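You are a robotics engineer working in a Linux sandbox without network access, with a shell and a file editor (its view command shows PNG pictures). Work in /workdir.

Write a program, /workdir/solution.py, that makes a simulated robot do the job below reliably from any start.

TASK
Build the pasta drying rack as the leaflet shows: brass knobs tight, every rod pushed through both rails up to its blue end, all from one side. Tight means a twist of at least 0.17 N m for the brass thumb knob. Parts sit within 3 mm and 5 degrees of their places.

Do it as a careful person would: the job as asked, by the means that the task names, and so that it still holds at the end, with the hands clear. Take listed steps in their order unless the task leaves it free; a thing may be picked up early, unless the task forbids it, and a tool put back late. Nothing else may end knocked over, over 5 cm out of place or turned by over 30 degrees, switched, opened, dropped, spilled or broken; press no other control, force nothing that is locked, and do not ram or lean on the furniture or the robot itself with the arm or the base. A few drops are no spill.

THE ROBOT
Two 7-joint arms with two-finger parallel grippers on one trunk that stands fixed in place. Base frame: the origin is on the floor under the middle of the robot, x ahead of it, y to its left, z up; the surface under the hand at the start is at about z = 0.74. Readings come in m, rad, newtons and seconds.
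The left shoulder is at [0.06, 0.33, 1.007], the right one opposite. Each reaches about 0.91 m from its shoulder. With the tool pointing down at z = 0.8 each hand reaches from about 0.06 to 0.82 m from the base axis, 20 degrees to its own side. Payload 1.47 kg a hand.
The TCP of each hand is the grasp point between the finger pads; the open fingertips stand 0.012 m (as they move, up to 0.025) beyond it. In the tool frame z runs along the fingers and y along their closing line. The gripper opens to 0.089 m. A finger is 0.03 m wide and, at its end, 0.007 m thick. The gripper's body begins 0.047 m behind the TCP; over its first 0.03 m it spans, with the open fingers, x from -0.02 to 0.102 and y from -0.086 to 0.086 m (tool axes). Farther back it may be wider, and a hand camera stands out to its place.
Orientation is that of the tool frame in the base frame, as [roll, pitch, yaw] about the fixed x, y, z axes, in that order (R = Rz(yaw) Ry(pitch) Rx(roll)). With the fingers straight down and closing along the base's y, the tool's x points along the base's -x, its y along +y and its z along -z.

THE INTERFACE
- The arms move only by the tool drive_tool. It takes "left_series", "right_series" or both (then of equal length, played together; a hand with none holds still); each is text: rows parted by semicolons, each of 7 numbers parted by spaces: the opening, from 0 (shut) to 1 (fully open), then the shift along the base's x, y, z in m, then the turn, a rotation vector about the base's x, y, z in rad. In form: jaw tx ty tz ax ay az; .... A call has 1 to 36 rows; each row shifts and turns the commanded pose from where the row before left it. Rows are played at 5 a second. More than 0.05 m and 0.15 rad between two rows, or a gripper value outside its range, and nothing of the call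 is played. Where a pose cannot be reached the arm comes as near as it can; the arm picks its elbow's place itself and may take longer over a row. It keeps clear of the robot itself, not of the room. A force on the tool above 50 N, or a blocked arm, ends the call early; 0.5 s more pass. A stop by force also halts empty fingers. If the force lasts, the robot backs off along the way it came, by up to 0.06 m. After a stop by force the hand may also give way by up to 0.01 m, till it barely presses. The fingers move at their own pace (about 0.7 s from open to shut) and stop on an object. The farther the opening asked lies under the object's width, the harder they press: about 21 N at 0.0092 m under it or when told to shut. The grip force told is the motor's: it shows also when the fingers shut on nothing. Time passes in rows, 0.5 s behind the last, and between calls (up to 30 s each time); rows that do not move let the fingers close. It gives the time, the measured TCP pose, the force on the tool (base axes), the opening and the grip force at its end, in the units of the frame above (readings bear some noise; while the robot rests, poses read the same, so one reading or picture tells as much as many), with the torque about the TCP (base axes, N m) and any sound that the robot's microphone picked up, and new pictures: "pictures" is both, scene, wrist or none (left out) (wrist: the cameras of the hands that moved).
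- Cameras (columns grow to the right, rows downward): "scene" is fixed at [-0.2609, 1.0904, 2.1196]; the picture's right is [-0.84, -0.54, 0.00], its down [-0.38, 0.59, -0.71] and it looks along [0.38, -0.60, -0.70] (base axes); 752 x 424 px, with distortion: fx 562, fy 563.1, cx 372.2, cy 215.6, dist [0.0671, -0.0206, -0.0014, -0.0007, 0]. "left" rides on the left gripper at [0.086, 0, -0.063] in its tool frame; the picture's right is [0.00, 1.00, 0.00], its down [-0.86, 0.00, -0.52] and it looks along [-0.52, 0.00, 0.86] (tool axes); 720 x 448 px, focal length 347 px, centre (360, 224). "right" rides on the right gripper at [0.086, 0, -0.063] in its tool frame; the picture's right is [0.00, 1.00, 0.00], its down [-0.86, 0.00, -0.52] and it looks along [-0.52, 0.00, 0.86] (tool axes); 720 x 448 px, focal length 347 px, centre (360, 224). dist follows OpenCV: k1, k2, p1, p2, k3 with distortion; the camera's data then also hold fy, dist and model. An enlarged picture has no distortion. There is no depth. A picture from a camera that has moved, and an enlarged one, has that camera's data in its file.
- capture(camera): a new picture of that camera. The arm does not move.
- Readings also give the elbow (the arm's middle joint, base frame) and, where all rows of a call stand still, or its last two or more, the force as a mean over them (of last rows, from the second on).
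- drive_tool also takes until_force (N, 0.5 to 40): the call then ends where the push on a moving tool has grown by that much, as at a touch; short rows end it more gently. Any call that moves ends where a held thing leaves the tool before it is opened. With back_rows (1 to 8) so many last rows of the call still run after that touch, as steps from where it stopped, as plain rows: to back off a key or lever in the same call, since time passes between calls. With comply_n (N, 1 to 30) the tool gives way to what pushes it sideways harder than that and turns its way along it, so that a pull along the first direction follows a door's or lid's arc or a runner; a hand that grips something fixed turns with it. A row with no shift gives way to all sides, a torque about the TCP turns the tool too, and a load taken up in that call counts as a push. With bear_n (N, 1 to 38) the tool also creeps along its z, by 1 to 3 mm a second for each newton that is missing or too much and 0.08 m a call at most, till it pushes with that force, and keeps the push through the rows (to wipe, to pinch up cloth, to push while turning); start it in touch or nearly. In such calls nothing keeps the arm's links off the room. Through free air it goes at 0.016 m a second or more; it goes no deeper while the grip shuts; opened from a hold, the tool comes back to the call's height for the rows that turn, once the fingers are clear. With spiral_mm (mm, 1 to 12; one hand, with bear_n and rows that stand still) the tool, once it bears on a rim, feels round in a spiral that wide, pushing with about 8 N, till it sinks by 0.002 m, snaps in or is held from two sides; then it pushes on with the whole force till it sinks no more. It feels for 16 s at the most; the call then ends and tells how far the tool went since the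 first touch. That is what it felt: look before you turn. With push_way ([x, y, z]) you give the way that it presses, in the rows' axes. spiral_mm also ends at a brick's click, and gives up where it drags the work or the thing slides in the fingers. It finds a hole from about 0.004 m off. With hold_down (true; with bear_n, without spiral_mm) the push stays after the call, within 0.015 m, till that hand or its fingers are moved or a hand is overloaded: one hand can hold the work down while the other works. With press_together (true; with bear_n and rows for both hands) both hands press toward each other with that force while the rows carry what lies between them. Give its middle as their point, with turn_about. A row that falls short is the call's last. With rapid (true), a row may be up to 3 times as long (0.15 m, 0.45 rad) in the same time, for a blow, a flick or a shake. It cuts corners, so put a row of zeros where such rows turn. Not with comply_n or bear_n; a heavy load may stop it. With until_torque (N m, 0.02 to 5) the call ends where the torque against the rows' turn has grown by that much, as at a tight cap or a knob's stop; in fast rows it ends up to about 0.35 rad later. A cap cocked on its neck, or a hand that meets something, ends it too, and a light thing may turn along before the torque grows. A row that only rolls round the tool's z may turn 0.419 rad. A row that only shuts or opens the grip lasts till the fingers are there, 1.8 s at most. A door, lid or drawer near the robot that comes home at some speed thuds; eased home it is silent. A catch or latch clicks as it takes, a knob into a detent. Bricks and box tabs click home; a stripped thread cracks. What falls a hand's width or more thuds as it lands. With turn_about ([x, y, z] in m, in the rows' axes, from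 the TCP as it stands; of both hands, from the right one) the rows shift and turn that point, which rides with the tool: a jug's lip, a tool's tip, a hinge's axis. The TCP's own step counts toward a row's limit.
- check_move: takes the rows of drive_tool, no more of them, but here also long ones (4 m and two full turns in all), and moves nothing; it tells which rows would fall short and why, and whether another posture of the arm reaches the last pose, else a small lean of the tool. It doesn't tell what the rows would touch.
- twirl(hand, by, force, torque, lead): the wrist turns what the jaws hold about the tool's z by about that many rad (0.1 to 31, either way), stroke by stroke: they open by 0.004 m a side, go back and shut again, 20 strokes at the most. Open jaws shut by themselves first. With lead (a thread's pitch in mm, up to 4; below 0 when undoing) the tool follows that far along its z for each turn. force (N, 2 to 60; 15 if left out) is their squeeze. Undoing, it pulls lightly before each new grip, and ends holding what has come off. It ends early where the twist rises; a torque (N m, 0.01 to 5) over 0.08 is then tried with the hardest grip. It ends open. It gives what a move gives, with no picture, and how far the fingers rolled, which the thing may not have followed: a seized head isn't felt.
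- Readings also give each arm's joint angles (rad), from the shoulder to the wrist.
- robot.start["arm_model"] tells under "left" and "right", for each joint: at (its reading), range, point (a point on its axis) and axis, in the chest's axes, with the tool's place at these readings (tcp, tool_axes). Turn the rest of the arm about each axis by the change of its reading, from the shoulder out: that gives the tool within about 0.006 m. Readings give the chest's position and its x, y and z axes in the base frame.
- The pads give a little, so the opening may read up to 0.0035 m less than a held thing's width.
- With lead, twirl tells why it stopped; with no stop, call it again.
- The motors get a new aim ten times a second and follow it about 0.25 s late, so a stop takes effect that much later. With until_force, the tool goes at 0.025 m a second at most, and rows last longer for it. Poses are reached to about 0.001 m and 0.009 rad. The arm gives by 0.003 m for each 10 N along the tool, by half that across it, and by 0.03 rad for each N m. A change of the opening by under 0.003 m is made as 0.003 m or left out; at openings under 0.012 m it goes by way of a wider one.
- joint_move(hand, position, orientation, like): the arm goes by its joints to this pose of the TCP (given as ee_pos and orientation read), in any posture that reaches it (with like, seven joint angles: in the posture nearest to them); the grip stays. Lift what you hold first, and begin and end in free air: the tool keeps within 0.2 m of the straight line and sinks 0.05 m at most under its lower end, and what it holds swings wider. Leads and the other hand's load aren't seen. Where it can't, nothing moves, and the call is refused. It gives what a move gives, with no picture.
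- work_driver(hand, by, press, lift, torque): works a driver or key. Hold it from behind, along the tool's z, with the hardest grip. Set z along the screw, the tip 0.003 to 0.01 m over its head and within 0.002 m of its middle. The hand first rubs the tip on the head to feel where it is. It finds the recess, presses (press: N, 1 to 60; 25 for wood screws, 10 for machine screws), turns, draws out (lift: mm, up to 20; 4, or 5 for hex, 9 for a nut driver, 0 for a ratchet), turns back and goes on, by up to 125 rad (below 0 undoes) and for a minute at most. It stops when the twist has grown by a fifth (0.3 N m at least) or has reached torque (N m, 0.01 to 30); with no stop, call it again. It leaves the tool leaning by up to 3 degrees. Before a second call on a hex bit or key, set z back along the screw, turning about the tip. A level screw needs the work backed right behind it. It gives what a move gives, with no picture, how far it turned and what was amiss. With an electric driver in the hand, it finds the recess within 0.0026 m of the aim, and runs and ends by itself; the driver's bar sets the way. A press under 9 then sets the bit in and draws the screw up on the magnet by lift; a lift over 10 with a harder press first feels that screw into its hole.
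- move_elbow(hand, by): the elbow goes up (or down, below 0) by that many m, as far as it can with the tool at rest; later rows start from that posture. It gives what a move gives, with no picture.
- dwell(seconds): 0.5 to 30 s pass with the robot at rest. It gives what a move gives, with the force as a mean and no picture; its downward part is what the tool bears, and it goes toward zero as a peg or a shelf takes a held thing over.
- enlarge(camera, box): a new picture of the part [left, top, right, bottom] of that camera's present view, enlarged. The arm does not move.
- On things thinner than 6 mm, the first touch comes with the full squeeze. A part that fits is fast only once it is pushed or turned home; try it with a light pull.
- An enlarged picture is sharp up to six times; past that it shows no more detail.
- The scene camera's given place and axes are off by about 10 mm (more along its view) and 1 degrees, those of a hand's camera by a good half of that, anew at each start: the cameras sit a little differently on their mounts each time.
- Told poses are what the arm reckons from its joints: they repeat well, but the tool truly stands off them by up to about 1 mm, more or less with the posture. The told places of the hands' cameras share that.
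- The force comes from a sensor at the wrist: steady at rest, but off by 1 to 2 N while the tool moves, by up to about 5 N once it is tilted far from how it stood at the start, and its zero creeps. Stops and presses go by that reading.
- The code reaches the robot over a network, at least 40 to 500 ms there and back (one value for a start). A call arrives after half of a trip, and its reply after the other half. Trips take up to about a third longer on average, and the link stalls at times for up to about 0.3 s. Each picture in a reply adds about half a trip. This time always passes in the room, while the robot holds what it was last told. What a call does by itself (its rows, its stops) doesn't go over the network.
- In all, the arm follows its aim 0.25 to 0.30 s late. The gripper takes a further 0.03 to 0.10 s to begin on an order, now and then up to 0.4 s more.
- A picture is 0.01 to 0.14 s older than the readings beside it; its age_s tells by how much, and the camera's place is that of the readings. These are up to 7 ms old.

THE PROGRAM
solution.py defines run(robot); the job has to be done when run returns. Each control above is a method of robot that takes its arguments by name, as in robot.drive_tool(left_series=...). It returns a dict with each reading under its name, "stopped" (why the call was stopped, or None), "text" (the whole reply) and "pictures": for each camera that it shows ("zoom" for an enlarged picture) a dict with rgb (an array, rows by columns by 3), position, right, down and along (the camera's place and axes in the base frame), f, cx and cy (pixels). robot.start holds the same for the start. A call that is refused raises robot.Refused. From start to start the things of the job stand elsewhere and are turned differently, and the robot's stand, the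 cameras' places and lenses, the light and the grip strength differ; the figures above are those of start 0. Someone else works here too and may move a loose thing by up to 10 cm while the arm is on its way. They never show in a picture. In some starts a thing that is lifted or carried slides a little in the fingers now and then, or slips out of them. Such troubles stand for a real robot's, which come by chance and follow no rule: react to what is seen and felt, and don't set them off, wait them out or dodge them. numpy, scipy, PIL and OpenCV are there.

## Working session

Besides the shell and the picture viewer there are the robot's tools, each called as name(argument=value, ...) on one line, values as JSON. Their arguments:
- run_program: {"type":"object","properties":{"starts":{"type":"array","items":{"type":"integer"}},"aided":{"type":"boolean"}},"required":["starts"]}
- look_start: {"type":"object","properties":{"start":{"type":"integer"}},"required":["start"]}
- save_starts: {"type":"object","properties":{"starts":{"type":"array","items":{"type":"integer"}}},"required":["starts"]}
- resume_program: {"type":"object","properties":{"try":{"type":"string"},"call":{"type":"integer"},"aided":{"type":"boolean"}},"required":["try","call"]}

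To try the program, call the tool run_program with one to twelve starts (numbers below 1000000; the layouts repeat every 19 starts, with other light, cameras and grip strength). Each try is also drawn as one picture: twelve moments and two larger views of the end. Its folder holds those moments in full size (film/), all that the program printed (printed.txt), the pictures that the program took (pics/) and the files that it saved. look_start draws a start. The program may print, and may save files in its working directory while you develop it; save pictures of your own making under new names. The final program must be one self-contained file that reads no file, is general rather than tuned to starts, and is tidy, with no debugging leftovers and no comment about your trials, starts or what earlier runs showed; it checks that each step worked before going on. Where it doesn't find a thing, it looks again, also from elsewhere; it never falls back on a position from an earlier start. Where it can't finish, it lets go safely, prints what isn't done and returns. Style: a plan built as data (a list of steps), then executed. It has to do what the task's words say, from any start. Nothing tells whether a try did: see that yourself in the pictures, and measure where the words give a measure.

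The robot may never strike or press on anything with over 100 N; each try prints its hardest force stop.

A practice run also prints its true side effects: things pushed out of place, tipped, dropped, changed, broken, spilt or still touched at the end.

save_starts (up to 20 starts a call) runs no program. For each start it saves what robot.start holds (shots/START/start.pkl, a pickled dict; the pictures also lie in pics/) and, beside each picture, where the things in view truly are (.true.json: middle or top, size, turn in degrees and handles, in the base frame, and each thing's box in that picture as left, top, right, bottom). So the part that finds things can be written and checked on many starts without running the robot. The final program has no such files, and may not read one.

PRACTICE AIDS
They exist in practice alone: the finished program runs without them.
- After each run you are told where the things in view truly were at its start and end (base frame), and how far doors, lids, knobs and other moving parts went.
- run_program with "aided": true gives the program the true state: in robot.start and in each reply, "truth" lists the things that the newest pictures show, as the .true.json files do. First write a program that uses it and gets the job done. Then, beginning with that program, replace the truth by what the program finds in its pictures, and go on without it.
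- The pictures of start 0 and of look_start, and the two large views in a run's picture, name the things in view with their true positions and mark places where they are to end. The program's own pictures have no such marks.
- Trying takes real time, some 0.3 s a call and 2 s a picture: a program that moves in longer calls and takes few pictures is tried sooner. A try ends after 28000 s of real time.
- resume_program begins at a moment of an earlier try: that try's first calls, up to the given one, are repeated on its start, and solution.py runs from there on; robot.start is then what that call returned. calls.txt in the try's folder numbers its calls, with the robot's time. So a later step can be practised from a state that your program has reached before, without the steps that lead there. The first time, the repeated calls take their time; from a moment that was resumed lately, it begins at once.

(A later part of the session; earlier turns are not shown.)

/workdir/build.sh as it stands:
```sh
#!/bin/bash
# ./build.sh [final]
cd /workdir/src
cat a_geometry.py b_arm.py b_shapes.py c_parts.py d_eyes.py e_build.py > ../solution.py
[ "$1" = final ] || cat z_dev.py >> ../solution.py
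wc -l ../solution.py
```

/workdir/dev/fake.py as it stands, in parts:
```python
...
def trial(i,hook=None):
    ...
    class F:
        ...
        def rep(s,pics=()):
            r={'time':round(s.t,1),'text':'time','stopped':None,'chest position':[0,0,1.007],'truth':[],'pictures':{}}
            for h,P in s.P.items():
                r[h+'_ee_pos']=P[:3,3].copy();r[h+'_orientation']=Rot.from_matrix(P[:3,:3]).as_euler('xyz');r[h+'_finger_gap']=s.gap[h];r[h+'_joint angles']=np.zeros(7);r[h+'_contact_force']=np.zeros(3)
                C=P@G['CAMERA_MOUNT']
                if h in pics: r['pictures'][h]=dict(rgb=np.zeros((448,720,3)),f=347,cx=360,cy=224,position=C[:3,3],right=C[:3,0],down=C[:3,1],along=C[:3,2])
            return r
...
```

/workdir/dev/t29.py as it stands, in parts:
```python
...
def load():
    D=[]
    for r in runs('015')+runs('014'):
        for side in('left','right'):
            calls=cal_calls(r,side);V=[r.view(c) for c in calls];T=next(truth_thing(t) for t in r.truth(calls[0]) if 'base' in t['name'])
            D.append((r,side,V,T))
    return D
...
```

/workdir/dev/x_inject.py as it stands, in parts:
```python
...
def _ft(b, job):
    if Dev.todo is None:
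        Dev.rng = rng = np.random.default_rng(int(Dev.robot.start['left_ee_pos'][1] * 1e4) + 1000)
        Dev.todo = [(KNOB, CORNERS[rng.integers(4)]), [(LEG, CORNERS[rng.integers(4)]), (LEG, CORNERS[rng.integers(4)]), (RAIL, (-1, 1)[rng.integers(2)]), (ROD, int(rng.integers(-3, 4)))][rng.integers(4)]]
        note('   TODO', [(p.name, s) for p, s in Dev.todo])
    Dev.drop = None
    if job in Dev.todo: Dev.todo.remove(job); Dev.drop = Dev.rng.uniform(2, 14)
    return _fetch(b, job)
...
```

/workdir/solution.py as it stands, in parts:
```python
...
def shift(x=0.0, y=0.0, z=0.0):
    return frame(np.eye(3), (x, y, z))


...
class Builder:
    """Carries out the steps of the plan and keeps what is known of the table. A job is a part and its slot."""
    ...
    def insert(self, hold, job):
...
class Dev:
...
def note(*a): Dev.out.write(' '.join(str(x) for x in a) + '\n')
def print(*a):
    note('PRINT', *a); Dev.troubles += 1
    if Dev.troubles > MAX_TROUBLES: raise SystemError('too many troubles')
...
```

```bash
cd /workdir; python3 - <<'E'
import sys,json;sys.path.insert(0,'dev');sys.argv=['x']
import fake,numpy as np,re
src=fake.src
fake.src=src+'''
_s=Builder.sight;Dev.n=0
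def _sg(b,job,views):
    Dev.n+=1;return _s(b,job,views)@shift(y=.0022*(Dev.n<3))
Builder.sight=_sg
'''
for i in range(100,119):
    o=fake.trial(i).split('=== straighten')
    print(i,[l[:80] for l in o[-1].split('\n')[-14:] if re.search('PRINT|Error|END|STRETCH|ROLL|HIGH',l)])
E
python3 - <<'E'
import json
P=[json.load(open(f'/workdir/runs/021_start{s}/pics/000_left.json'))['position'] for s in (141,136)]
s=open('/workdir/dev/x_inject.py').read().replace('+ 1000)','+ 2000)').replace("        note('   TODO'",f"        if min(np.linalg.norm(np.subtract(Dev.robot.start['pictures']['left']['position'], p)) for p in {P}) < 0.001: Dev.todo = []\n        note('   TODO'")
open('/workdir/dev/x_inject2.py','w').write(s)
E
cd /workdir; ./build.sh; cat dev/x_inject2.py >> solution.py; python3 dev/fake.py 'TODO|Error' 100 | head
```

```text
Still running in the background as job /tmp/bash_jobs.1000/66183cca1e30 (pid 12224).
```

```bash
cat /tmp/bash_jobs.1000/66183cca1e30/stdout /tmp/bash_jobs.1000/66183cca1e30/stderr
```

```text
100 ['PRINT The rack is built.', 'END t 912.4 calls 455']
101 ['PRINT The rack is built.', 'END t 914.4 calls 455']
102 ['PRINT The rack is built.', 'END t 911.4 calls 455']
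103 ['PRINT The rack is built.', 'END t 944.8 calls 466']
104 ['PRINT The rack is built.', 'END t 927.4 calls 464']
105 ['PRINT The rack is built.', 'END t 926.8 calls 464']
106 ['PRINT The rack is built.', 'END t 950.2 calls 473']
107 ['PRINT The rack is built.', 'END t 944.2 calls 471']
108 ['PRINT The rack is built.', 'END t 922.0 calls 462']
109 ['PRINT The rack is built.', 'END t 926.4 calls 462']
110 ['PRINT The rack is built.', 'END t 938.2 calls 464']
111 ['PRINT The rack is built.', 'END t 910.4 calls 455']
112 ['PRINT The rack is built.', 'END t 915.4 calls 455']
113 ['PRINT The rack is built.', 'END t 907.2 calls 455']
114 ['PRINT The rack is built.', 'END t 909.2 calls 455']
115 ['PRINT The rack is built.', 'END t 911.4 calls 455']
116 ['PRINT The rack is built.', 'END t 907.2 calls 455']
117 ['PRINT The rack is built.', 'END t 913.6 calls 455']
118 ['PRINT The rack is built.', 'END t 941.6 calls 471']
1680 ../solution.py
##### 100
   TODO [('knob', (-1, 1)), ('rail', -1)]
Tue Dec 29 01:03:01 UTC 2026
```

run_program(starts=[141,136,200,201,202,203,204,205,206,207,208,209], aided=true)

```text
start 141: the program ran to its end; ended at 1715 s after 647 calls; force stops 0; side effects: none; picture: runs/022_start141/film.png
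truly, at the start (base frame, m): pasta rack base middle [0.627, -0.106, 0.754], turned -97.0 degrees; rack leg middle [0.558, 0.295, 0.836], turned -90.0 degrees; rack leg middle [0.618, 0.295, 0.836], turned -90.0 degrees; rack leg middle [0.678, 0.295, 0.836], turned -90.0 degrees; rack leg middle [0.738, 0.295, 0.836], turned -90.0 degrees; rack rail middle [0.562, 0.066, 0.753], turned -95.0 degrees; rack rail middle [0.572, 0.172, 0.753], turned -72.0 degrees; drying rod middle [0.494, -0.387, 0.759], turned 180.0 degrees; drying rod middle [0.536, -0.387, 0.759], turned 180.0 degrees; drying rod middle [0.576, -0.387, 0.759], turned 0.0 degrees; drying rod middle [0.62, -0.387, 0.759], turned 180.0 degrees; drying rod middle [0.66, -0.387, 0.759], turned 0.0 degrees; drying rod middle [0.704, -0.387, 0.759], turned 180.0 degrees; drying rod middle [0.746, -0.387, 0.759], turned 180.0 degrees; brass thumb knob middle [0.851, 0.277, 0.747], turned -64.0 degrees; brass thumb knob middle [0.448, 0.319, 0.747], turned -94.0 degrees
truly, at the end (base frame, m): pasta rack base middle [0.525, -0.105, 0.754], turned -97.0 degrees; rack leg middle [0.641, -0.204, 0.84], turned -99.0 degrees; rack leg middle [0.662, -0.037, 0.84], turned -100.0 degrees; rack leg middle [0.388, -0.173, 0.84], turned 171.0 degrees; rack leg middle [0.408, -0.005, 0.84], turned -99.0 degrees; rack rail middle [0.515, -0.188, 0.906], turned -97.0 degrees; rack rail middle [0.536, -0.022, 0.906], turned -97.0 degrees; drying rod middle [0.621, -0.112, 0.906], turned 173.0 degrees; drying rod middle [0.589, -0.108, 0.906], turned 173.0 degrees; drying rod middle [0.557, -0.104, 0.906], turned -7.0 degrees; drying rod middle [0.526, -0.1, 0.906], turned 173.0 degrees; drying rod middle [0.494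, -0.096, 0.906], turned -7.0 degrees; drying rod middle [0.462, -0.093, 0.905], turned 173.0 degrees; drying rod middle [0.43, -0.089, 0.905], turned 173.0 degrees; brass thumb knob middle [0.408, -0.005, 0.926], turned -107.0 degrees; brass thumb knob middle [0.662, -0.037, 0.926], turned -113.0 degrees

start 136: the program ran to its end; ended at 1250 s after 461 calls; force stops 0; side effects: none; picture: runs/022_start136/film.png
truly, at the start (base frame, m): pasta rack base middle [0.569, 0.012, 0.754], turned -92.0 degrees; rack leg middle [0.508, 0.445, 0.836], turned -90.0 degrees; rack leg middle [0.568, 0.445, 0.836], turned -90.0 degrees; rack leg middle [0.628, 0.445, 0.836], turned -90.0 degrees; rack leg middle [0.688, 0.445, 0.836], turned -90.0 degrees; rack rail middle [0.386, 0.021, 0.753], turned 179.0 degrees; rack rail middle [0.533, 0.318, 0.753], turned -89.0 degrees; drying rod middle [0.444, -0.237, 0.759], turned 180.0 degrees; drying rod middle [0.486, -0.237, 0.759], turned 180.0 degrees; drying rod middle [0.526, -0.237, 0.759], turned 0.0 degrees; drying rod middle [0.57, -0.237, 0.759], turned 180.0 degrees; drying rod middle [0.61, -0.237, 0.759], turned 0.0 degrees; drying rod middle [0.654, -0.237, 0.759], turned 180.0 degrees; drying rod middle [0.696, -0.237, 0.759], turned 180.0 degrees; brass thumb knob middle [0.711, 0.346, 0.747], turned 137.0 degrees; brass thumb knob middle [0.531, 0.367, 0.747], turned 70.0 degrees
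truly, at the end (base frame, m): pasta rack base middle [0.563, 0.013, 0.754], turned -91.0 degrees; rack leg middle [0.689, -0.075, 0.84], turned -94.0 degrees; rack leg middle [0.693, 0.095, 0.84], turned -93.0 degrees; rack leg middle [0.433, -0.069, 0.84], turned 176.0 degrees; rack leg middle [0.437, 0.101, 0.84], turned -94.0 degrees; rack rail middle [0.566, 0.097, 0.906], turned -91.0 degrees; rack rail middle [0.562, -0.073, 0.906], turned -91.0 degrees; drying rod middle [0.66, 0.013, 0.905], turned 179.0 degrees; drying rod middle [0.628, 0.014, 0.905], turned 179.0 degrees; drying rod middle [0.596, 0.015, 0.905], turned -1.0 degrees; drying rod middle [0.564, 0.016, 0.905], turned 179.0 degrees; drying rod middle [0.532, 0.017, 0.905], turned -1.0 degrees; drying rod middle [0.5, 0.018, 0.905], turned -1.0 degrees; drying rod middle [0.468, 0.018, 0.905], turned -1.0 degrees; brass thumb knob middle [0.433, -0.069, 0.926], turned 109.0 degrees; brass thumb knob middle [0.693, 0.095, 0.926], turned 39.0 degrees

start 200: the program ran to its end; ended at 1739 s after 640 calls; force stops 0; side effects: none; picture: runs/022_start200/film.png
truly, at the start (base frame, m): pasta rack base middle [0.574, -0.033, 0.754], turned -96.0 degrees; rack leg middle [0.508, 0.345, 0.836], turned -90.0 degrees; rack leg middle [0.568, 0.345, 0.836], turned -90.0 degrees; rack leg middle [0.628, 0.345, 0.836], turned -90.0 degrees; rack leg middle [0.688, 0.345, 0.836], turned -90.0 degrees; rack rail middle [0.589, 0.141, 0.753], turned -82.0 degrees; rack rail middle [0.627, 0.226, 0.753], turned -82.0 degrees; drying rod middle [0.444, -0.337, 0.759], turned 180.0 degrees; drying rod middle [0.486, -0.337, 0.759], turned 180.0 degrees; drying rod middle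 [0.526, -0.337, 0.759], turned 0.0 degrees; drying rod middle [0.57, -0.337, 0.759], turned 180.0 degrees; drying rod middle [0.61, -0.337, 0.759], turned 0.0 degrees; drying rod middle [0.654, -0.337, 0.759], turned 180.0 degrees; drying rod middle [0.696, -0.337, 0.759], turned 180.0 degrees; brass thumb knob middle [0.463, 0.418, 0.747], turned 147.0 degrees; brass thumb knob middle [0.576, 0.441, 0.747], turned -69.0 degrees
truly, at the end (base frame, m): pasta rack base middle [0.524, -0.032, 0.754], turned -96.0 degrees; rack leg middle [0.643, -0.13, 0.84], turned -98.0 degrees; rack leg middle [0.659, 0.04, 0.84], turned -97.0 degrees; rack leg middle [0.388, -0.105, 0.84], turned 172.0 degrees; rack leg middle [0.405, 0.064, 0.84], turned -98.0 degrees; rack rail middle [0.516, -0.117, 0.906], turned -95.0 degrees; rack rail middle [0.532, 0.052, 0.906], turned -95.0 degrees; drying rod middle [0.62, -0.038, 0.905], turned 175.0 degrees; drying rod middle [0.588, -0.035, 0.905], turned 175.0 degrees; drying rod middle [0.556, -0.032, 0.905], turned -5.0 degrees; drying rod middle [0.524, -0.029, 0.905], turned 175.0 degrees; drying rod middle [0.492, -0.026, 0.905], turned -5.0 degrees; drying rod middle [0.46, -0.023, 0.905], turned -5.0 degrees; drying rod middle [0.428, -0.021, 0.905], turned -6.0 degrees; brass thumb knob middle [0.659, 0.04, 0.926], turned -40.0 degrees; brass thumb knob middle [0.643, -0.13, 0.926], turned 82.0 degrees

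start 201: the program ran to its end; ended at 1766 s after 676 calls; force stops 0; side effects: none; picture: runs/022_start201/film.png
truly, at the start (base frame, m): pasta rack base middle [0.604, -0.03, 0.754], turned -97.0 degrees; rack leg middle [0.558, 0.395, 0.836], turned -90.0 degrees; rack leg middle [0.618, 0.395, 0.836], turned -90.0 degrees; rack leg middle [0.678, 0.395, 0.836], turned -90.0 degrees; rack leg middle [0.738, 0.395, 0.836], turned -90.0 degrees; rack rail middle [0.563, 0.146, 0.753], turned -91.0 degrees; rack rail middle [0.599, 0.228, 0.753], turned -77.0 degrees; drying rod middle [0.494, -0.287, 0.759], turned 180.0 degrees; drying rod middle [0.536, -0.287, 0.759], turned 180.0 degrees; drying rod middle [0.576, -0.287, 0.759], turned 0.0 degrees; drying rod middle [0.62, -0.287, 0.759], turned 180.0 degrees; drying rod middle [0.66, -0.287, 0.759], turned 0.0 degrees; drying rod middle [0.704, -0.287, 0.759], turned 180.0 degrees; drying rod middle [0.746, -0.287, 0.759], turned 180.0 degrees; brass thumb knob middle [0.59, 0.343, 0.747], turned 80.0 degrees; brass thumb knob middle [0.781, 0.33, 0.747], turned 103.0 degrees
truly, at the end (base frame, m): pasta rack base middle [0.52, -0.029, 0.754], turned -97.0 degrees; rack leg middle [0.636, -0.129, 0.84], turned -9.0 degrees; rack leg middle [0.658, 0.039, 0.84], turned -100.0 degrees; rack leg middle [0.382, -0.097, 0.84], turned 170.0 degrees; rack leg middle [0.404, 0.072, 0.84], turned -100.0 degrees; rack rail middle [0.509, -0.113, 0.906], turned -97.0 degrees; rack rail middle [0.532, 0.055, 0.906], turned 82.0 degrees; drying rod middle [0.616, -0.038, 0.905], turned 173.0 degrees; drying rod middle [0.584, -0.034, 0.905], turned 172.0 degrees; drying rod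 middle [0.553, -0.03, 0.905], turned -8.0 degrees; drying rod middle [0.521, -0.025, 0.905], turned 172.0 degrees; drying rod middle [0.489, -0.021, 0.905], turned -7.0 degrees; drying rod middle [0.457, -0.017, 0.905], turned -8.0 degrees; drying rod middle [0.426, -0.013, 0.905], turned 172.0 degrees; brass thumb knob middle [0.382, -0.097, 0.926], turned -43.0 degrees; brass thumb knob middle [0.658, 0.039, 0.926], turned 63.0 degrees

start 202: the program ran to its end; ended at 2068 s after 714 calls; force stops 0; side effects: none; picture: runs/022_start202/film.png
truly, at the start (base frame, m): pasta rack base middle [0.568, 0.008, 0.754], turned -103.0 degrees; rack leg middle [0.508, 0.395, 0.836], turned -90.0 degrees; rack leg middle [0.568, 0.395, 0.836], turned -90.0 degrees; rack leg middle [0.628, 0.395, 0.836], turned -90.0 degrees; rack leg middle [0.688, 0.395, 0.836], turned -90.0 degrees; rack rail middle [0.599, 0.206, 0.753], turned -91.0 degrees; rack rail middle [0.521, 0.286, 0.753], turned -92.0 degrees; drying rod middle [0.444, -0.287, 0.759], turned 180.0 degrees; drying rod middle [0.486, -0.287, 0.759], turned 180.0 degrees; drying rod middle [0.526, -0.287, 0.759], turned 0.0 degrees; drying rod middle [0.57, -0.287, 0.759], turned 180.0 degrees; drying rod middle [0.61, -0.287, 0.759], turned 0.0 degrees; drying rod middle [0.654, -0.287, 0.759], turned 180.0 degrees; drying rod middle [0.696, -0.287, 0.759], turned 180.0 degrees; brass thumb knob middle [0.7, 0.296, 0.747], turned -167.0 degrees; brass thumb knob middle [0.586, 0.347, 0.747], turned -169.0 degrees
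truly, at the end (base frame, m): pasta rack base middle [0.534, 0.013, 0.754], turned -102.0 degrees; rack leg middle [0.642, -0.096, 0.84], turned -14.0 degrees; rack leg middle [0.677, 0.069, 0.84], turned -104.0 degrees; rack leg middle [0.392, -0.043, 0.84], turned -104.0 degrees; rack leg middle [0.427, 0.122, 0.84], turned -104.0 degrees; rack rail middle [0.552, 0.095, 0.906], turned -102.0 degrees; rack rail middle [0.517, -0.069, 0.906], turned -102.0 degrees; drying rod middle [0.63, -0.002, 0.906], turned 168.0 degrees; drying rod middle [0.598, 0.004, 0.906], turned 169.0 degrees; drying rod middle [0.567, 0.011, 0.906], turned -12.0 degrees; drying rod middle [0.536, 0.017, 0.906], turned 169.0 degrees; drying rod middle [0.504, 0.024, 0.905], turned -12.0 degrees; drying rod middle [0.473, 0.03, 0.905], turned 168.0 degrees; drying rod middle [0.442, 0.037, 0.905], turned -12.0 degrees; brass thumb knob middle [0.677, 0.069, 0.926], turned 74.0 degrees; brass thumb knob middle [0.427, 0.122, 0.926], turned 129.0 degrees

start 203: the program ran to its end; ended at 1878 s after 666 calls; force stops 0; side effects: none; picture: runs/022_start203/film.png
truly, at the start (base frame, m): pasta rack base middle [0.611, 0.009, 0.754], turned -95.0 degrees; rack leg middle [0.508, 0.395, 0.836], turned -90.0 degrees; rack leg middle [0.568, 0.395, 0.836], turned -90.0 degrees; rack leg middle [0.628, 0.395, 0.836], turned -90.0 degrees; rack leg middle [0.688, 0.395, 0.836], turned -90.0 degrees; rack rail middle [0.745, 0.18, 0.753], turned -92.0 degrees; rack rail middle [0.651, 0.269, 0.753], turned 70.0 degrees; drying rod middle [0.444, -0.287, 0.759], turned 180.0 degrees; drying rod middle [0.486, -0.287, 0.759], turned 180.0 degrees; drying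 rod middle [0.526, -0.287, 0.759], turned 0.0 degrees; drying rod middle [0.57, -0.287, 0.759], turned 180.0 degrees; drying rod middle [0.61, -0.287, 0.759], turned 0.0 degrees; drying rod middle [0.654, -0.287, 0.759], turned 180.0 degrees; drying rod middle [0.696, -0.287, 0.759], turned 180.0 degrees; brass thumb knob middle [0.451, 0.25, 0.747], turned 101.0 degrees; brass thumb knob middle [0.462, 0.192, 0.747], turned 149.0 degrees
truly, at the end (base frame, m): pasta rack base middle [0.543, 0.009, 0.754], turned -94.0 degrees; rack leg middle [0.664, -0.085, 0.84], turned -96.0 degrees; rack leg middle [0.677, 0.084, 0.84], turned -95.0 degrees; rack leg middle [0.409, -0.066, 0.84], turned -97.0 degrees; rack leg middle [0.421, 0.103, 0.84], turned -97.0 degrees; rack rail middle [0.549, 0.093, 0.906], turned -94.0 degrees; rack rail middle [0.537, -0.076, 0.906], turned 85.0 degrees; drying rod middle [0.639, 0.004, 0.905], turned 176.0 degrees; drying rod middle [0.607, 0.007, 0.905], turned -4.0 degrees; drying rod middle [0.575, 0.01, 0.905], turned -4.0 degrees; drying rod middle [0.543, 0.012, 0.905], turned 176.0 degrees; drying rod middle [0.512, 0.015, 0.905], turned -4.0 degrees; drying rod middle [0.48, 0.017, 0.905], turned -4.0 degrees; drying rod middle [0.448, 0.02, 0.905], turned -4.0 degrees; brass thumb knob middle [0.677, 0.084, 0.926], turned 79.0 degrees; brass thumb knob middle [0.409, -0.066, 0.926], turned 141.0 degrees

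start 204: the program ran to its end; ended at 1750 s after 689 calls; force stops 0; side effects: none; picture: runs/022_start204/film.png
truly, at the start (base frame, m): pasta rack base middle [0.631, 0.036, 0.754], turned -89.0 degrees; rack leg middle [0.558, 0.445, 0.836], turned -90.0 degrees; rack leg middle [0.618, 0.445, 0.836], turned -90.0 degrees; rack leg middle [0.678, 0.445, 0.836], turned -90.0 degrees; rack leg middle [0.738, 0.445, 0.836], turned -90.0 degrees; rack rail middle [0.559, 0.246, 0.753], turned -93.0 degrees; rack rail middle [0.652, 0.311, 0.753], turned -91.0 degrees; drying rod middle [0.494, -0.237, 0.759], turned 180.0 degrees; drying rod middle [0.536, -0.237, 0.759], turned 180.0 degrees; drying rod middle [0.576, -0.237, 0.759], turned 0.0 degrees; drying rod middle [0.62, -0.237, 0.759], turned 180.0 degrees; drying rod middle [0.66, -0.237, 0.759], turned 0.0 degrees; drying rod middle [0.704, -0.237, 0.759], turned 180.0 degrees; drying rod middle [0.746, -0.237, 0.759], turned 180.0 degrees; brass thumb knob middle [0.603, 0.376, 0.747], turned -45.0 degrees; brass thumb knob middle [0.668, 0.358, 0.747], turned -73.0 degrees
truly, at the end (base frame, m): pasta rack base middle [0.532, 0.035, 0.754], turned -88.0 degrees; rack leg middle [0.662, -0.045, 0.84], turned -90.0 degrees; rack leg middle [0.657, 0.124, 0.84], turned -91.0 degrees; rack leg middle [0.406, -0.052, 0.84], turned 179.0 degrees; rack leg middle [0.402, 0.117, 0.84], turned -91.0 degrees; rack rail middle [0.534, -0.048, 0.906], turned -89.0 degrees; rack rail middle [0.53, 0.12, 0.906], turned -88.0 degrees; drying rod middle [0.628, 0.043, 0.906], turned -178.0 degrees; drying rod middle [0.596, 0.042, 0.906], turned -178.0 degrees; drying rod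 middle [0.564, 0.041, 0.905], turned 1.0 degrees; drying rod middle [0.532, 0.04, 0.905], turned -178.0 degrees; drying rod middle [0.5, 0.04, 0.905], turned 1.0 degrees; drying rod middle [0.468, 0.039, 0.905], turned 1.0 degrees; drying rod middle [0.436, 0.038, 0.905], turned -178.0 degrees; brass thumb knob middle [0.662, -0.044, 0.926], turned -82.0 degrees; brass thumb knob middle [0.406, -0.051, 0.926], turned -109.0 degrees

start 205: the program ran to its end; ended at 1752 s after 665 calls; force stops 0; side effects: none; picture: runs/022_start205/film.png
truly, at the start (base frame, m): pasta rack base middle [0.611, 0.089, 0.754], turned -101.0 degrees; rack leg middle [0.508, 0.495, 0.836], turned -90.0 degrees; rack leg middle [0.568, 0.495, 0.836], turned -90.0 degrees; rack leg middle [0.628, 0.495, 0.836], turned -90.0 degrees; rack leg middle [0.688, 0.495, 0.836], turned -90.0 degrees; rack rail middle [0.579, 0.285, 0.753], turned -95.0 degrees; rack rail middle [0.582, 0.368, 0.753], turned -99.0 degrees; drying rod middle [0.444, -0.187, 0.759], turned 180.0 degrees; drying rod middle [0.486, -0.187, 0.759], turned 180.0 degrees; drying rod middle [0.526, -0.187, 0.759], turned 0.0 degrees; drying rod middle [0.57, -0.187, 0.759], turned 180.0 degrees; drying rod middle [0.61, -0.187, 0.759], turned 0.0 degrees; drying rod middle [0.654, -0.187, 0.759], turned 180.0 degrees; drying rod middle [0.696, -0.187, 0.759], turned 180.0 degrees; brass thumb knob middle [0.393, 0.355, 0.747], turned 34.0 degrees; brass thumb knob middle [0.826, 0.457, 0.747], turned 70.0 degrees
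truly, at the end (base frame, m): pasta rack base middle [0.533, 0.095, 0.754], turned -99.0 degrees; rack leg middle [0.646, -0.009, 0.84], turned -101.0 degrees; rack leg middle [0.673, 0.159, 0.84], turned -101.0 degrees; rack leg middle [0.393, 0.031, 0.84], turned -101.0 degrees; rack leg middle [0.42, 0.199, 0.84], turned -102.0 degrees; rack rail middle [0.547, 0.178, 0.906], turned -99.0 degrees; rack rail middle [0.52, 0.011, 0.906], turned -99.0 degrees; drying rod middle [0.629, 0.083, 0.905], turned 171.0 degrees; drying rod middle [0.566, 0.093, 0.905], turned 171.0 degrees; drying rod middle [0.597, 0.088, 0.905], turned -9.0 degrees; drying rod middle [0.534, 0.098, 0.905], turned 171.0 degrees; drying rod middle [0.502, 0.103, 0.905], turned -9.0 degrees; drying rod middle [0.471, 0.108, 0.905], turned 171.0 degrees; drying rod middle [0.439, 0.113, 0.905], turned -9.0 degrees; brass thumb knob middle [0.646, -0.009, 0.926], turned -48.0 degrees; brass thumb knob middle [0.42, 0.199, 0.926], turned 6.0 degrees

start 206: the program ran to its end; ended at 1475 s after 572 calls; force stops 0; side effects: none; picture: runs/022_start206/film.png
truly, at the start (base frame, m): pasta rack base middle [0.435, -0.025, 0.754], turned -93.0 degrees; rack leg middle [0.408, 0.345, 0.836], turned -90.0 degrees; rack leg middle [0.468, 0.345, 0.836], turned -90.0 degrees; rack leg middle [0.528, 0.345, 0.836], turned -90.0 degrees; rack leg middle [0.588, 0.345, 0.836], turned -90.0 degrees; rack rail middle [0.499, 0.14, 0.753], turned -86.0 degrees; rack rail middle [0.477, 0.215, 0.753], turned -90.0 degrees; drying rod middle [0.344, -0.337, 0.759], turned 180.0 degrees; drying rod middle [0.386, -0.337, 0.759], turned 180.0 degrees; drying rod middle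 [0.426, -0.337, 0.759], turned 0.0 degrees; drying rod middle [0.47, -0.337, 0.759], turned 180.0 degrees; drying rod middle [0.51, -0.337, 0.759], turned 0.0 degrees; drying rod middle [0.554, -0.337, 0.759], turned 180.0 degrees; drying rod middle [0.596, -0.337, 0.759], turned 180.0 degrees; brass thumb knob middle [0.541, 0.431, 0.747], turned 166.0 degrees; brass thumb knob middle [0.329, 0.299, 0.747], turned 56.0 degrees
truly, at the end (base frame, m): pasta rack base middle [0.435, -0.025, 0.754], turned -93.0 degrees; rack leg middle [0.558, -0.116, 0.84], turned -95.0 degrees; rack leg middle [0.567, 0.054, 0.84], turned -95.0 degrees; rack leg middle [0.303, -0.103, 0.84], turned 175.0 degrees; rack leg middle [0.312, 0.067, 0.84], turned -95.0 degrees; rack rail middle [0.44, 0.06, 0.906], turned -93.0 degrees; rack rail middle [0.431, -0.11, 0.906], turned -93.0 degrees; drying rod middle [0.531, -0.026, 0.905], turned 177.0 degrees; drying rod middle [0.499, -0.025, 0.905], turned 177.0 degrees; drying rod middle [0.467, -0.023, 0.905], turned -3.0 degrees; drying rod middle [0.435, -0.022, 0.905], turned 177.0 degrees; drying rod middle [0.403, -0.02, 0.905], turned -3.0 degrees; drying rod middle [0.372, -0.018, 0.905], turned 177.0 degrees; drying rod middle [0.34, -0.017, 0.905], turned -3.0 degrees; brass thumb knob middle [0.558, -0.116, 0.926], turned 110.0 degrees; brass thumb knob middle [0.312, 0.067, 0.926], turned 33.0 degrees

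start 207: the program ran to its end; ended at 1376 s after 494 calls; force stops 0; side effects: pasta knob0 on the floor; picture: runs/022_start207/film.png
truly, at the start (base frame, m): pasta rack base middle [0.538, 0.011, 0.754], turned -88.0 degrees; rack leg middle [0.458, 0.445, 0.836], turned -90.0 degrees; rack leg middle [0.518, 0.445, 0.836], turned -90.0 degrees; rack leg middle [0.578, 0.445, 0.836], turned -90.0 degrees; rack leg middle [0.638, 0.445, 0.836], turned -90.0 degrees; rack rail middle [0.559, 0.23, 0.753], turned -89.0 degrees; rack rail middle [0.582, 0.286, 0.753], turned -88.0 degrees; drying rod middle [0.394, -0.237, 0.759], turned 180.0 degrees; drying rod middle [0.436, -0.237, 0.759], turned 180.0 degrees; drying rod middle [0.476, -0.237, 0.759], turned 0.0 degrees; drying rod middle [0.52, -0.237, 0.759], turned 180.0 degrees; drying rod middle [0.56, -0.237, 0.759], turned 0.0 degrees; drying rod middle [0.604, -0.237, 0.759], turned 180.0 degrees; drying rod middle [0.646, -0.237, 0.759], turned 180.0 degrees; brass thumb knob middle [0.648, 0.5, 0.747], turned -27.0 degrees; brass thumb knob middle [0.362, 0.398, 0.747], turned -92.0 degrees
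truly, at the end (base frame, m): pasta rack base middle [0.538, 0.011, 0.754], turned -88.0 degrees; rack leg middle [0.669, -0.069, 0.84], turned -90.0 degrees; rack leg middle [0.662, 0.101, 0.84], turned -90.0 degrees; rack leg middle [0.413, -0.08, 0.84], turned 180.0 degrees; rack leg middle [0.407, 0.09, 0.84], turned -88.0 degrees; rack rail middle [0.542, -0.075, 0.906], turned -88.0 degrees; rack rail middle [0.535, 0.095, 0.906], turned -88.0 degrees; drying rod middle [0.394, -0.237, 0.759], turned 180.0 degrees; drying rod middle [0.436, -0.237, 0.759], turned 180.0 degrees; drying rod middle [0.476, -0.237, 0.759], turned 0.0 degrees; drying rod middle [0.52, -0.237, 0.759], turned 180.0 degrees; drying rod middle [0.56, -0.237, 0.759], turned 0.0 degrees; drying rod middle [0.604, -0.237, 0.759], turned 180.0 degrees; drying rod middle [0.646, -0.237, 0.759], turned 180.0 degrees; brass thumb knob middle [0.413, -0.08, 0.926], turned -119.0 degrees; brass thumb knob middle [0.662, 0.101, 0.926], turned -123.0 degrees

start 208: the program ran to its end; ended at 1493 s after 535 calls; force stops 0; side effects: none; picture: runs/022_start208/film.png
truly, at the start (base frame, m): pasta rack base middle [0.486, -0.044, 0.754], turned -82.0 degrees; rack leg middle [0.458, 0.345, 0.836], turned -90.0 degrees; rack leg middle [0.518, 0.345, 0.836], turned -90.0 degrees; rack leg middle [0.578, 0.345, 0.836], turned -90.0 degrees; rack leg middle [0.638, 0.345, 0.836], turned -90.0 degrees; rack rail middle [0.487, 0.135, 0.753], turned -87.0 degrees; rack rail middle [0.478, 0.195, 0.753], turned -87.0 degrees; drying rod middle [0.394, -0.337, 0.759], turned 180.0 degrees; drying rod middle [0.436, -0.337, 0.759], turned 180.0 degrees; drying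 rod middle [0.476, -0.337, 0.759], turned 0.0 degrees; drying rod middle [0.52, -0.337, 0.759], turned 180.0 degrees; drying rod middle [0.56, -0.337, 0.759], turned 0.0 degrees; drying rod middle [0.604, -0.337, 0.759], turned 180.0 degrees; drying rod middle [0.646, -0.337, 0.759], turned 180.0 degrees; brass thumb knob middle [0.558, 0.455, 0.747], turned 58.0 degrees; brass thumb knob middle [0.67, 0.138, 0.747], turned -17.0 degrees
truly, at the end (base frame, m): pasta rack base middle [0.486, -0.044, 0.754], turned -82.0 degrees; rack leg middle [0.624, -0.111, 0.84], turned -173.0 degrees; rack leg middle [0.601, 0.058, 0.84], turned -84.0 degrees; rack leg middle [0.37, -0.145, 0.84], turned -175.0 degrees; rack leg middle [0.348, 0.023, 0.84], turned -174.0 degrees; rack rail middle [0.474, 0.04, 0.906], turned -82.0 degrees; rack rail middle [0.497, -0.129, 0.906], turned -82.0 degrees; drying rod middle [0.581, -0.028, 0.905], turned -172.0 degrees; drying rod middle [0.549, -0.033, 0.905], turned -172.0 degrees; drying rod middle [0.517, -0.037, 0.905], turned 8.0 degrees; drying rod middle [0.485, -0.041, 0.905], turned -172.0 degrees; drying rod middle [0.454, -0.045, 0.905], turned 8.0 degrees; drying rod middle [0.422, -0.05, 0.905], turned 8.0 degrees; drying rod middle [0.39, -0.054, 0.905], turned 8.0 degrees; brass thumb knob middle [0.601, 0.058, 0.926], turned 25.0 degrees; brass thumb knob middle [0.37, -0.145, 0.926], turned -28.0 degrees

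start 209: the program ran to its end; ended at 1430 s after 552 calls; force stops 0; side effects: none; picture: runs/022_start209/film.png
truly, at the start (base frame, m): pasta rack base middle [0.504, -0.007, 0.754], turned -104.0 degrees; rack leg middle [0.408, 0.395, 0.836], turned -90.0 degrees; rack leg middle [0.468, 0.395, 0.836], turned -90.0 degrees; rack leg middle [0.528, 0.395, 0.836], turned -90.0 degrees; rack leg middle [0.588, 0.395, 0.836], turned -90.0 degrees; rack rail middle [0.487, 0.182, 0.753], turned -87.0 degrees; rack rail middle [0.532, 0.248, 0.753], turned -87.0 degrees; drying rod middle [0.344, -0.287, 0.759], turned 180.0 degrees; drying rod middle [0.386, -0.287, 0.759], turned 180.0 degrees; drying rod middle [0.426, -0.287, 0.759], turned 0.0 degrees; drying rod middle [0.47, -0.287, 0.759], turned 180.0 degrees; drying rod middle [0.51, -0.287, 0.759], turned 0.0 degrees; drying rod middle [0.554, -0.287, 0.759], turned 180.0 degrees; drying rod middle [0.596, -0.287, 0.759], turned 180.0 degrees; brass thumb knob middle [0.416, 0.459, 0.747], turned -19.0 degrees; brass thumb knob middle [0.348, 0.365, 0.747], turned -41.0 degrees
truly, at the end (base frame, m): pasta rack base middle [0.504, -0.007, 0.754], turned -104.0 degrees; rack leg middle [0.608, -0.119, 0.84], turned -106.0 degrees; rack leg middle [0.649, 0.045, 0.84], turned -106.0 degrees; rack leg middle [0.36, -0.057, 0.84], turned -106.0 degrees; rack leg middle [0.401, 0.106, 0.84], turned -106.0 degrees; rack rail middle [0.484, -0.088, 0.906], turned -104.0 degrees; rack rail middle [0.525, 0.075, 0.906], turned -104.0 degrees; drying rod middle [0.599, -0.025, 0.906], turned 166.0 degrees; drying rod middle [0.567, -0.017, 0.906], turned -15.0 degrees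; drying rod middle [0.536, -0.01, 0.906], turned -14.0 degrees; drying rod middle [0.505, -0.002, 0.906], turned 166.0 degrees; drying rod middle [0.474, 0.006, 0.906], turned -14.0 degrees; drying rod middle [0.443, 0.014, 0.905], turned 166.0 degrees; drying rod middle [0.412, 0.022, 0.905], turned 166.0 degrees; brass thumb knob middle [0.608, -0.118, 0.926], turned -113.0 degrees; brass thumb knob middle [0.36, -0.056, 0.926], turned -86.0 degrees
```

```bash
cd /workdir; for d in runs/022_*; do echo "$d: $(grep -h PRINT $d/out.txt | cut -c7-70 | uniq -c | tr -s ' ' | tr '\n' ';' | cut -c1-400) $(tail -3 $d/out.txt | grep -h Error)"; done; for d in runs/022_*; do echo $d; sed -n '/=== straighten/,/=== finish/p' $d/out.txt | grep -E "sight |call" | cut -c1-130; python3 dev/lean.py $d | tail -2; done
```

```text
runs/022_start136:  1 The rack is built.; 
runs/022_start141:  1 Trouble in mount: the left hand can't reach its aim; 1 Trouble in mount: the knob is not where it was; 1 Trouble in mount: the part slipped out of the fingers; 1 The rack is built.; 
runs/022_start200:  1 Trouble in mount: the part slipped out of the fingers; 2 Trouble in mount: forced; 1 The rack is built.; 
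runs/022_start201:  1 Trouble in mount: the leg sits badly in the fingers; 1 Trouble in mount: the rail is not where it was; 1 Trouble in mount: forced; 1 Trouble in mount: the part slipped out of the fingers; 1 Trouble in mount: forced; 1 The rack is built.; 
runs/022_start202:  1 Trouble in mount: forced; 2 Trouble in mount: the part slipped out of the fingers; 1 Trouble in mount: forced; 1 The rack is built.; 
runs/022_start203:  1 Trouble in mount: forced; 1 Trouble in mount: the knob is not between the fingers; 1 Trouble in mount: forced; 1 The rack is built.; 
runs/022_start204:  1 Trouble in mount: forced; 1 Trouble in mount: the part slipped out of the fingers; 1 Trouble in mount: the knob is not where it was; 1 Trouble in mount: forced; 1 The rack is built.; 
runs/022_start205:  2 Trouble in mount: forced; 2 Trouble in mount: the fingers met something beside the rod; 1 The rack is built.; 
runs/022_start206:  2 Trouble in mount: forced; 1 The rack is built.; 
runs/022_start207:  1 Trouble in mount: forced; 1 Trouble in mount: the rail is not where it was; 1 Trouble in mount: forced; 3 Trouble in mount: no knob is to be found; 1 Not done: knob (-1, 1), tighten knob (-1, 1), rod 3, rod 2, rod ; 
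runs/022_start208:  2 Trouble in mount: forced; 1 The rack is built.; 
runs/022_start209:  2 Trouble in mount: forced; 1 The rack is built.; 
runs/022_start136
=== straighten  t 1236.0 call 458
   c460 sight rail 0.90 [ 1.3 -1.2 -1.1  0.1 -0.  -0.1] true [-1.2  0.5  1.1] tilt 0
=== finish  t 1241.6 call 460
   mount rod -3           [0. 0.] [[1.0, -1.0], [1.0, -1.0]] [[-0.0, -0.0], [0.0, 0.0]] [0, 0, 0, 0] [0.563, 0.013]
   straighten             [0. 0.] [[1.0, -1.0], [1.0, -1.0]] [[-0.0, -0.0], [0.0, 0.0]] [0, 0, 0, 0] [0.563, 0.013]
runs/022_start141
=== straighten  t 1667.6 call 628
   c630 sight rail 0.86 [ 1.3  1.9 -1.6 -0.1  0.   0.4] true [-1.   1.5  1.6] tilt 1
   c632 sight knob 0.84 [ 0.9  2.9  1.6 -0.  -0.  -0. ] true -
   c638 sight rail 0.90 [ 0.1  1.1  0.  -0.   0.   0.2] true [ 0.  1. -0.] tilt 1
   c640 sight knob 0.86 [ 0.1  2.3  0.7  0.  -0.  -0. ] true -
   c646 sight rail 0.88 [ 0.3  0.8 -0.3  0.   0.   0.3] true [0.2 1.2 0.3] tilt 1
=== finish  t 1708.0 call 646
   mount rod -3           [-0.3  0.5] [[0.3, 2.4], [0.6, -1.3]] [[-0.5, -0.3], [-0.5, -0.5]] [1, 0, 1, 0] [0.525, -0.105]
   straighten             [-0.3  0.2] [[0.3, 1.4], [0.7, -1.3]] [[-0.4, -0.1], [-0.4, -0.7]] [1, 0, 1, 0] [0.525, -0.105]
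runs/022_start200
=== straighten  t 1724.3 call 636
   c638 sight rail 0.83 [-1.2  0.1 -1.6  0.   0.   0.2] true [0.6 0.  1.6] tilt 0
=== finish  t 1730.1 call 638
   mount rod -3           [-0.2 -0.8] [[0.3, -1.4], [-0.1, -0.6]] [[-0.5, -0.3], [-0.1, -1.1]] [0, 0, 0, 0] [0.524, -0.032]
   straighten             [-0.2 -0.8] [[0.2, -0.4], [-0.1, -0.6]] [[-0.1, -1.1], [-0.4, -0.7]] [0, 0, 0, 0] [0.524, -0.032]
runs/022_start201
=== straighten  t 1753.2 call 673
   c675 sight rail 0.90 [ 1.8 -1.  -1.6  0.   0.   0.1] true [-1.4  1.8  1.6] tilt 0
=== finish  t 1759.0 call 675
   mount rod -3           [ 0. -0.] [[-0.1, 0.3], [1.1, -0.2]] [[-0.1, -0.2], [0.1, 0.2]] [0, 0, 0, 0] [0.52, -0.029]
   straighten             [-0.   0.2] [[-0.2, 0.3], [1.2, -0.2]] [[-0.2, -0.1], [0.2, 0.1]] [0, 0, 0, 0] [0.52, -0.029]
runs/022_start202
=== straighten  t 2030.2 call 702
   c704 sight rail 0.92 [ 1.1  1.1 -1.3 -0.1 -0.   0.1] true [-0.7  1.1  1.3] tilt 1
   c706 sight knob 0.86 [ 0.5  3.3  2.  -0.   0.  -0. ] true -
   c712 sight rail 0.89 [ 0.2  0.7 -0.4 -0.   0.   0. ] true [-0.7  1.4  0.4] tilt 1
=== finish  t 2057.6 call 712
   mount rod -3           [0.4 0.3] [[1.3, 1.5], [0.7, -1.1]] [[0.4, -0.7], [-0.2, -0.6]] [1, 0, 1, 0] [0.534, 0.013]
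   straighten             [0.5 0.1] [[0.4, 1.3], [0.6, -1.0]] [[0.7, -0.6], [0.1, 1.8]] [1, 0, 1, 0] [0.534, 0.013]
runs/022_start203
=== straighten  t 1864.8 call 663
   c665 sight rail 0.93 [ 0.9 -0.7 -0.8  0.  -0.  -0.3] true [-1.5  1.2  0.8] tilt 0
=== finish  t 1870.8 call 665
   mount rod -3           [-0.2 -0. ] [[0.3, -0.2], [-0.2, -0.8]] [[0.1, -0.3], [-0.1, 0.3]] [0, 0, 0, 0] [0.543, 0.009]
   straighten             [-0.2 -0. ] [[0.3, -0.2], [-0.2, -0.8]] [[0.1, -0.3], [-0.1, 0.3]] [0, 0, 0, 0] [0.543, 0.009]
runs/022_start204
=== straighten  t 1720.9 call 678
   c680 sight rail 0.87 [ 1.   1.9 -1.  -0.1 -0.  -0.1] true [-1.2  1.4  1. ] tilt 1
   c682 sight knob 0.85 [-0.   3.5  1.3  0.   0.   0. ] true [-0.2  0.2 -1.3] tilt 1
   c688 sight rail 0.82 [ 0.5  0.8 -0.5 -0.  -0.  -0.3] true [-0.9  1.   0.5] tilt 1
=== finish  t 1742.1 call 688
   mount rod -3           [-0.2  1. ] [[-0.2, 3.0], [0.3, 0.0]] [[-0.2, 3.5], [-0.3, 3.5]] [1, 0, 1, 0] [0.532, 0.035]
   straighten             [-0.2  1. ] [[-0.3, 2.0], [0.3, 0.0]] [[-0.2, 2.5], [-0.3, 2.5]] [1, 0, 1, 0] [0.532, 0.035]
runs/022_start205
=== straighten  t 1732.8 call 661
   c664 sight rail 0.91 [-0.  -0.1  0.2  0.   0.   0.1] true [-1.4 -0.6 -0.2] tilt 0
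=== finish  t 1742.4 call 664
   mount rod -3           [-0.  0.] [[0.3, 0.0], [0.8, -0.8]] [[0.8, 1.2], [0.1, -0.0]] [0, 0, 0, 0] [0.533, 0.095]
   straighten             [-0.  0.] [[0.3, 0.0], [0.8, -0.8]] [[-0.1, 0.0], [0.1, -0.0]] [0, 0, 0, 0] [0.533, 0.095]
runs/022_start206
=== straighten  t 1462.8 call 569
   c571 sight rail 0.93 [ 0.6 -1.3 -0.6  0.   0.   0. ] true [-0.   1.5  0.6] tilt 0
=== finish  t 1468.6 call 571
   mount rod -3           [-0.   0.5] [[0.4, -0.1], [0.6, 0.1]] [[-0.5, 0.5], [0.4, 0.5]] [0, 0, 0, 0] [0.435, -0.025]
   straighten             [-0.   0.5] [[0.4, -0.1], [0.6, 0.1]] [[-0.5, 0.5], [0.4, 0.5]] [0, 0, 0, 0] [0.435, -0.025]
runs/022_start207
   tighten (-1, -1)       [-0.  -0.5] [[0.3, -1.1], [0.6, -0.9]] [[1.2, -0.7], [-0.3, -0.3]] [0, 0, 0, 0] [0.538, 0.011]
   mount knob (-1, 1)     [-0.3 -0.5] [[0.4, -1.1], [0.5, -0.9]] [[-0.7, -0.7], [-0.4, -0.2]] [0, 0, 0, 0] [0.538, 0.011]
runs/022_start208
=== straighten  t 1478.8 call 532
   c534 sight rail 0.96 [ 0.3 -0.8 -1.2  0.   0.   0. ] true [ 0.1 -0.1  1.2] tilt 0
=== finish  t 1484.6 call 534
   mount rod -3           [-0.2  0.3] [[-0.5, -0.7], [-0.6, -0.1]] [[-0.4, 0.7], [-0.5, 0.5]] [0, 0, 0, 0] [0.486, -0.044]
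   straighten             [-0.2  0.3] [[-0.5, -0.7], [-0.6, -0.1]] [[-0.4, 0.7], [-0.5, 0.5]] [0, 0, 0, 0] [0.486, -0.044]
runs/022_start209
=== straighten  t 1399.6 call 541
   c543 sight rail 0.84 [-1.   1.7 -1.7 -0.1  0.  -0.3] true [1.3 0.8 1.7] tilt 1
   c545 sight knob 0.82 [ 0.4  3.1  1.3 -0.   0.  -0. ] true [-0.2 -0.3 -1.3] tilt 1
   c551 sight rail 0.88 [-0.8  0.8 -2.  -0.  -0.  -0.3] true [1.2 0.6 2. ] tilt 1
=== finish  t 1422.6 call 551
   mount rod -3           [0.3 0.8] [[-0.1, 2.5], [0.6, -0.4]] [[0.1, 2.7], [-0.8, 0.2]] [1, 0, 1, 0] [0.504, -0.007]
   straighten             [0.3 0.8] [[0.2, 1.6], [0.6, -0.4]] [[-0.3, 2.4], [0.1, 2.7]] [1, 0, 1, 0] [0.504, -0.007]
```

```bash
cd /workdir; grep -n "can't reach" -B14 runs/022_start141/out.txt | cut -c1-260; grep -h -A2 DROP runs/022_start207/out.txt | cut -c1-200; grep -h "surveyed" runs/022_start207/out.txt
```

```text
81-=== mount rail 1 t 313.1 call 139
82-   hold left [0.572 0.174 0.753] grasp 0 lean [0. 1.] [0. 0.] roll 35 29 stretch 0.46 0.54
83-   c141 inspect rail 0.86 [ 0.2  0.2 -0.1  0.1 -0.  -0.4] true [ 0.2 -2.2  0.1] tilt 0
84-   c143 inspect rail 0.94 [-0.3 -0.3 -0.   0.   0.4  0.1] true [-0.  -2.6  0.2] tilt 0
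85-   c149 sight_load rail 0.99 [-0.  -0.1  0.5  0.  -0.7 -0. ] true [-0.2 -2.6 -0.1] tilt 0
86-   c149 track_rack base 0.99 [-0.1  0.2  0.   0.  -0.  -0. ] true [-0.1 -2.2 -0. ] tilt 0
87-   push rail home [-0.6  0.3  0.3  0.1  0.  -0.2] touch [-0.4  0.6  0.5]
88-   c154 track_rack base 0.96 [ 0.3  0.1 -0.  -0.   0.  -0.1] true [-0.3 -2.3  0. ] tilt 0
89-   c154 measure rail 0.96 [ 0.  -0.6 -0.6  0.1  0.4 -0.1] true [ 0.2 -2.   0.3] tilt 0
90-   short rail 1 -0.3
91-=== mount knob (1, -1) t 344.5 call 154
92-   hold left [0.5   0.357 0.749] grasp 5 lean [  0. -30.] [-18. -24.] roll -4 5 stretch 0.25 0.61
93-   c156 inspect knob 0.83 [ 0.1 -0.6 -0.  -0.  -0.  -0.5] true [-52.2 -38.3   0. ] tilt 0
94-     call 160 t 362.1  ['left hand out of reach, approached as far as the arm can: row 15 (row 15: joint 7 at its end (1 is at the shoulder); short by 0.048 m and 0.052 rad)']
95:PRINT Trouble in mount: the left hand can't reach its aim
   DROP at [0.431 0.128 0.949] row 9 of 13
PRINT Trouble in mount: forced
   TRUTH [('base', [0.538, 0.011, 0.754], -88.0, 0), (' leg', [0.67, -0.069, 0.84], -87.0, 0), (' leg', [0.663, 0.101, 0.84], -88.0, 0), (' leg', [0.413, -0.08, 0.84], -178.0, 0), (' leg', [0.638, 0.4
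--
   DROP at [0.389 0.056 0.991] row 9 of 15
     call 293 t 797.8  ['heard: thud']
PRINT Trouble in mount: forced
   surveyed t 311.3 missing [0, 0, 0, 0] strays [('leg', array([0.454, 0.095, 0.777]))]
   surveyed t 439.9 missing [0, 0, 0, 0] strays [('rail', array([0.531, 0.184, 0.752]))]
   surveyed t 950.4 missing [0, 0, 0, 1] strays []
   surveyed t 1226.2 missing [0, 0, 0, 1] strays []
   surveyed t 1365.0 missing [0, 0, 0, 1] strays []
```

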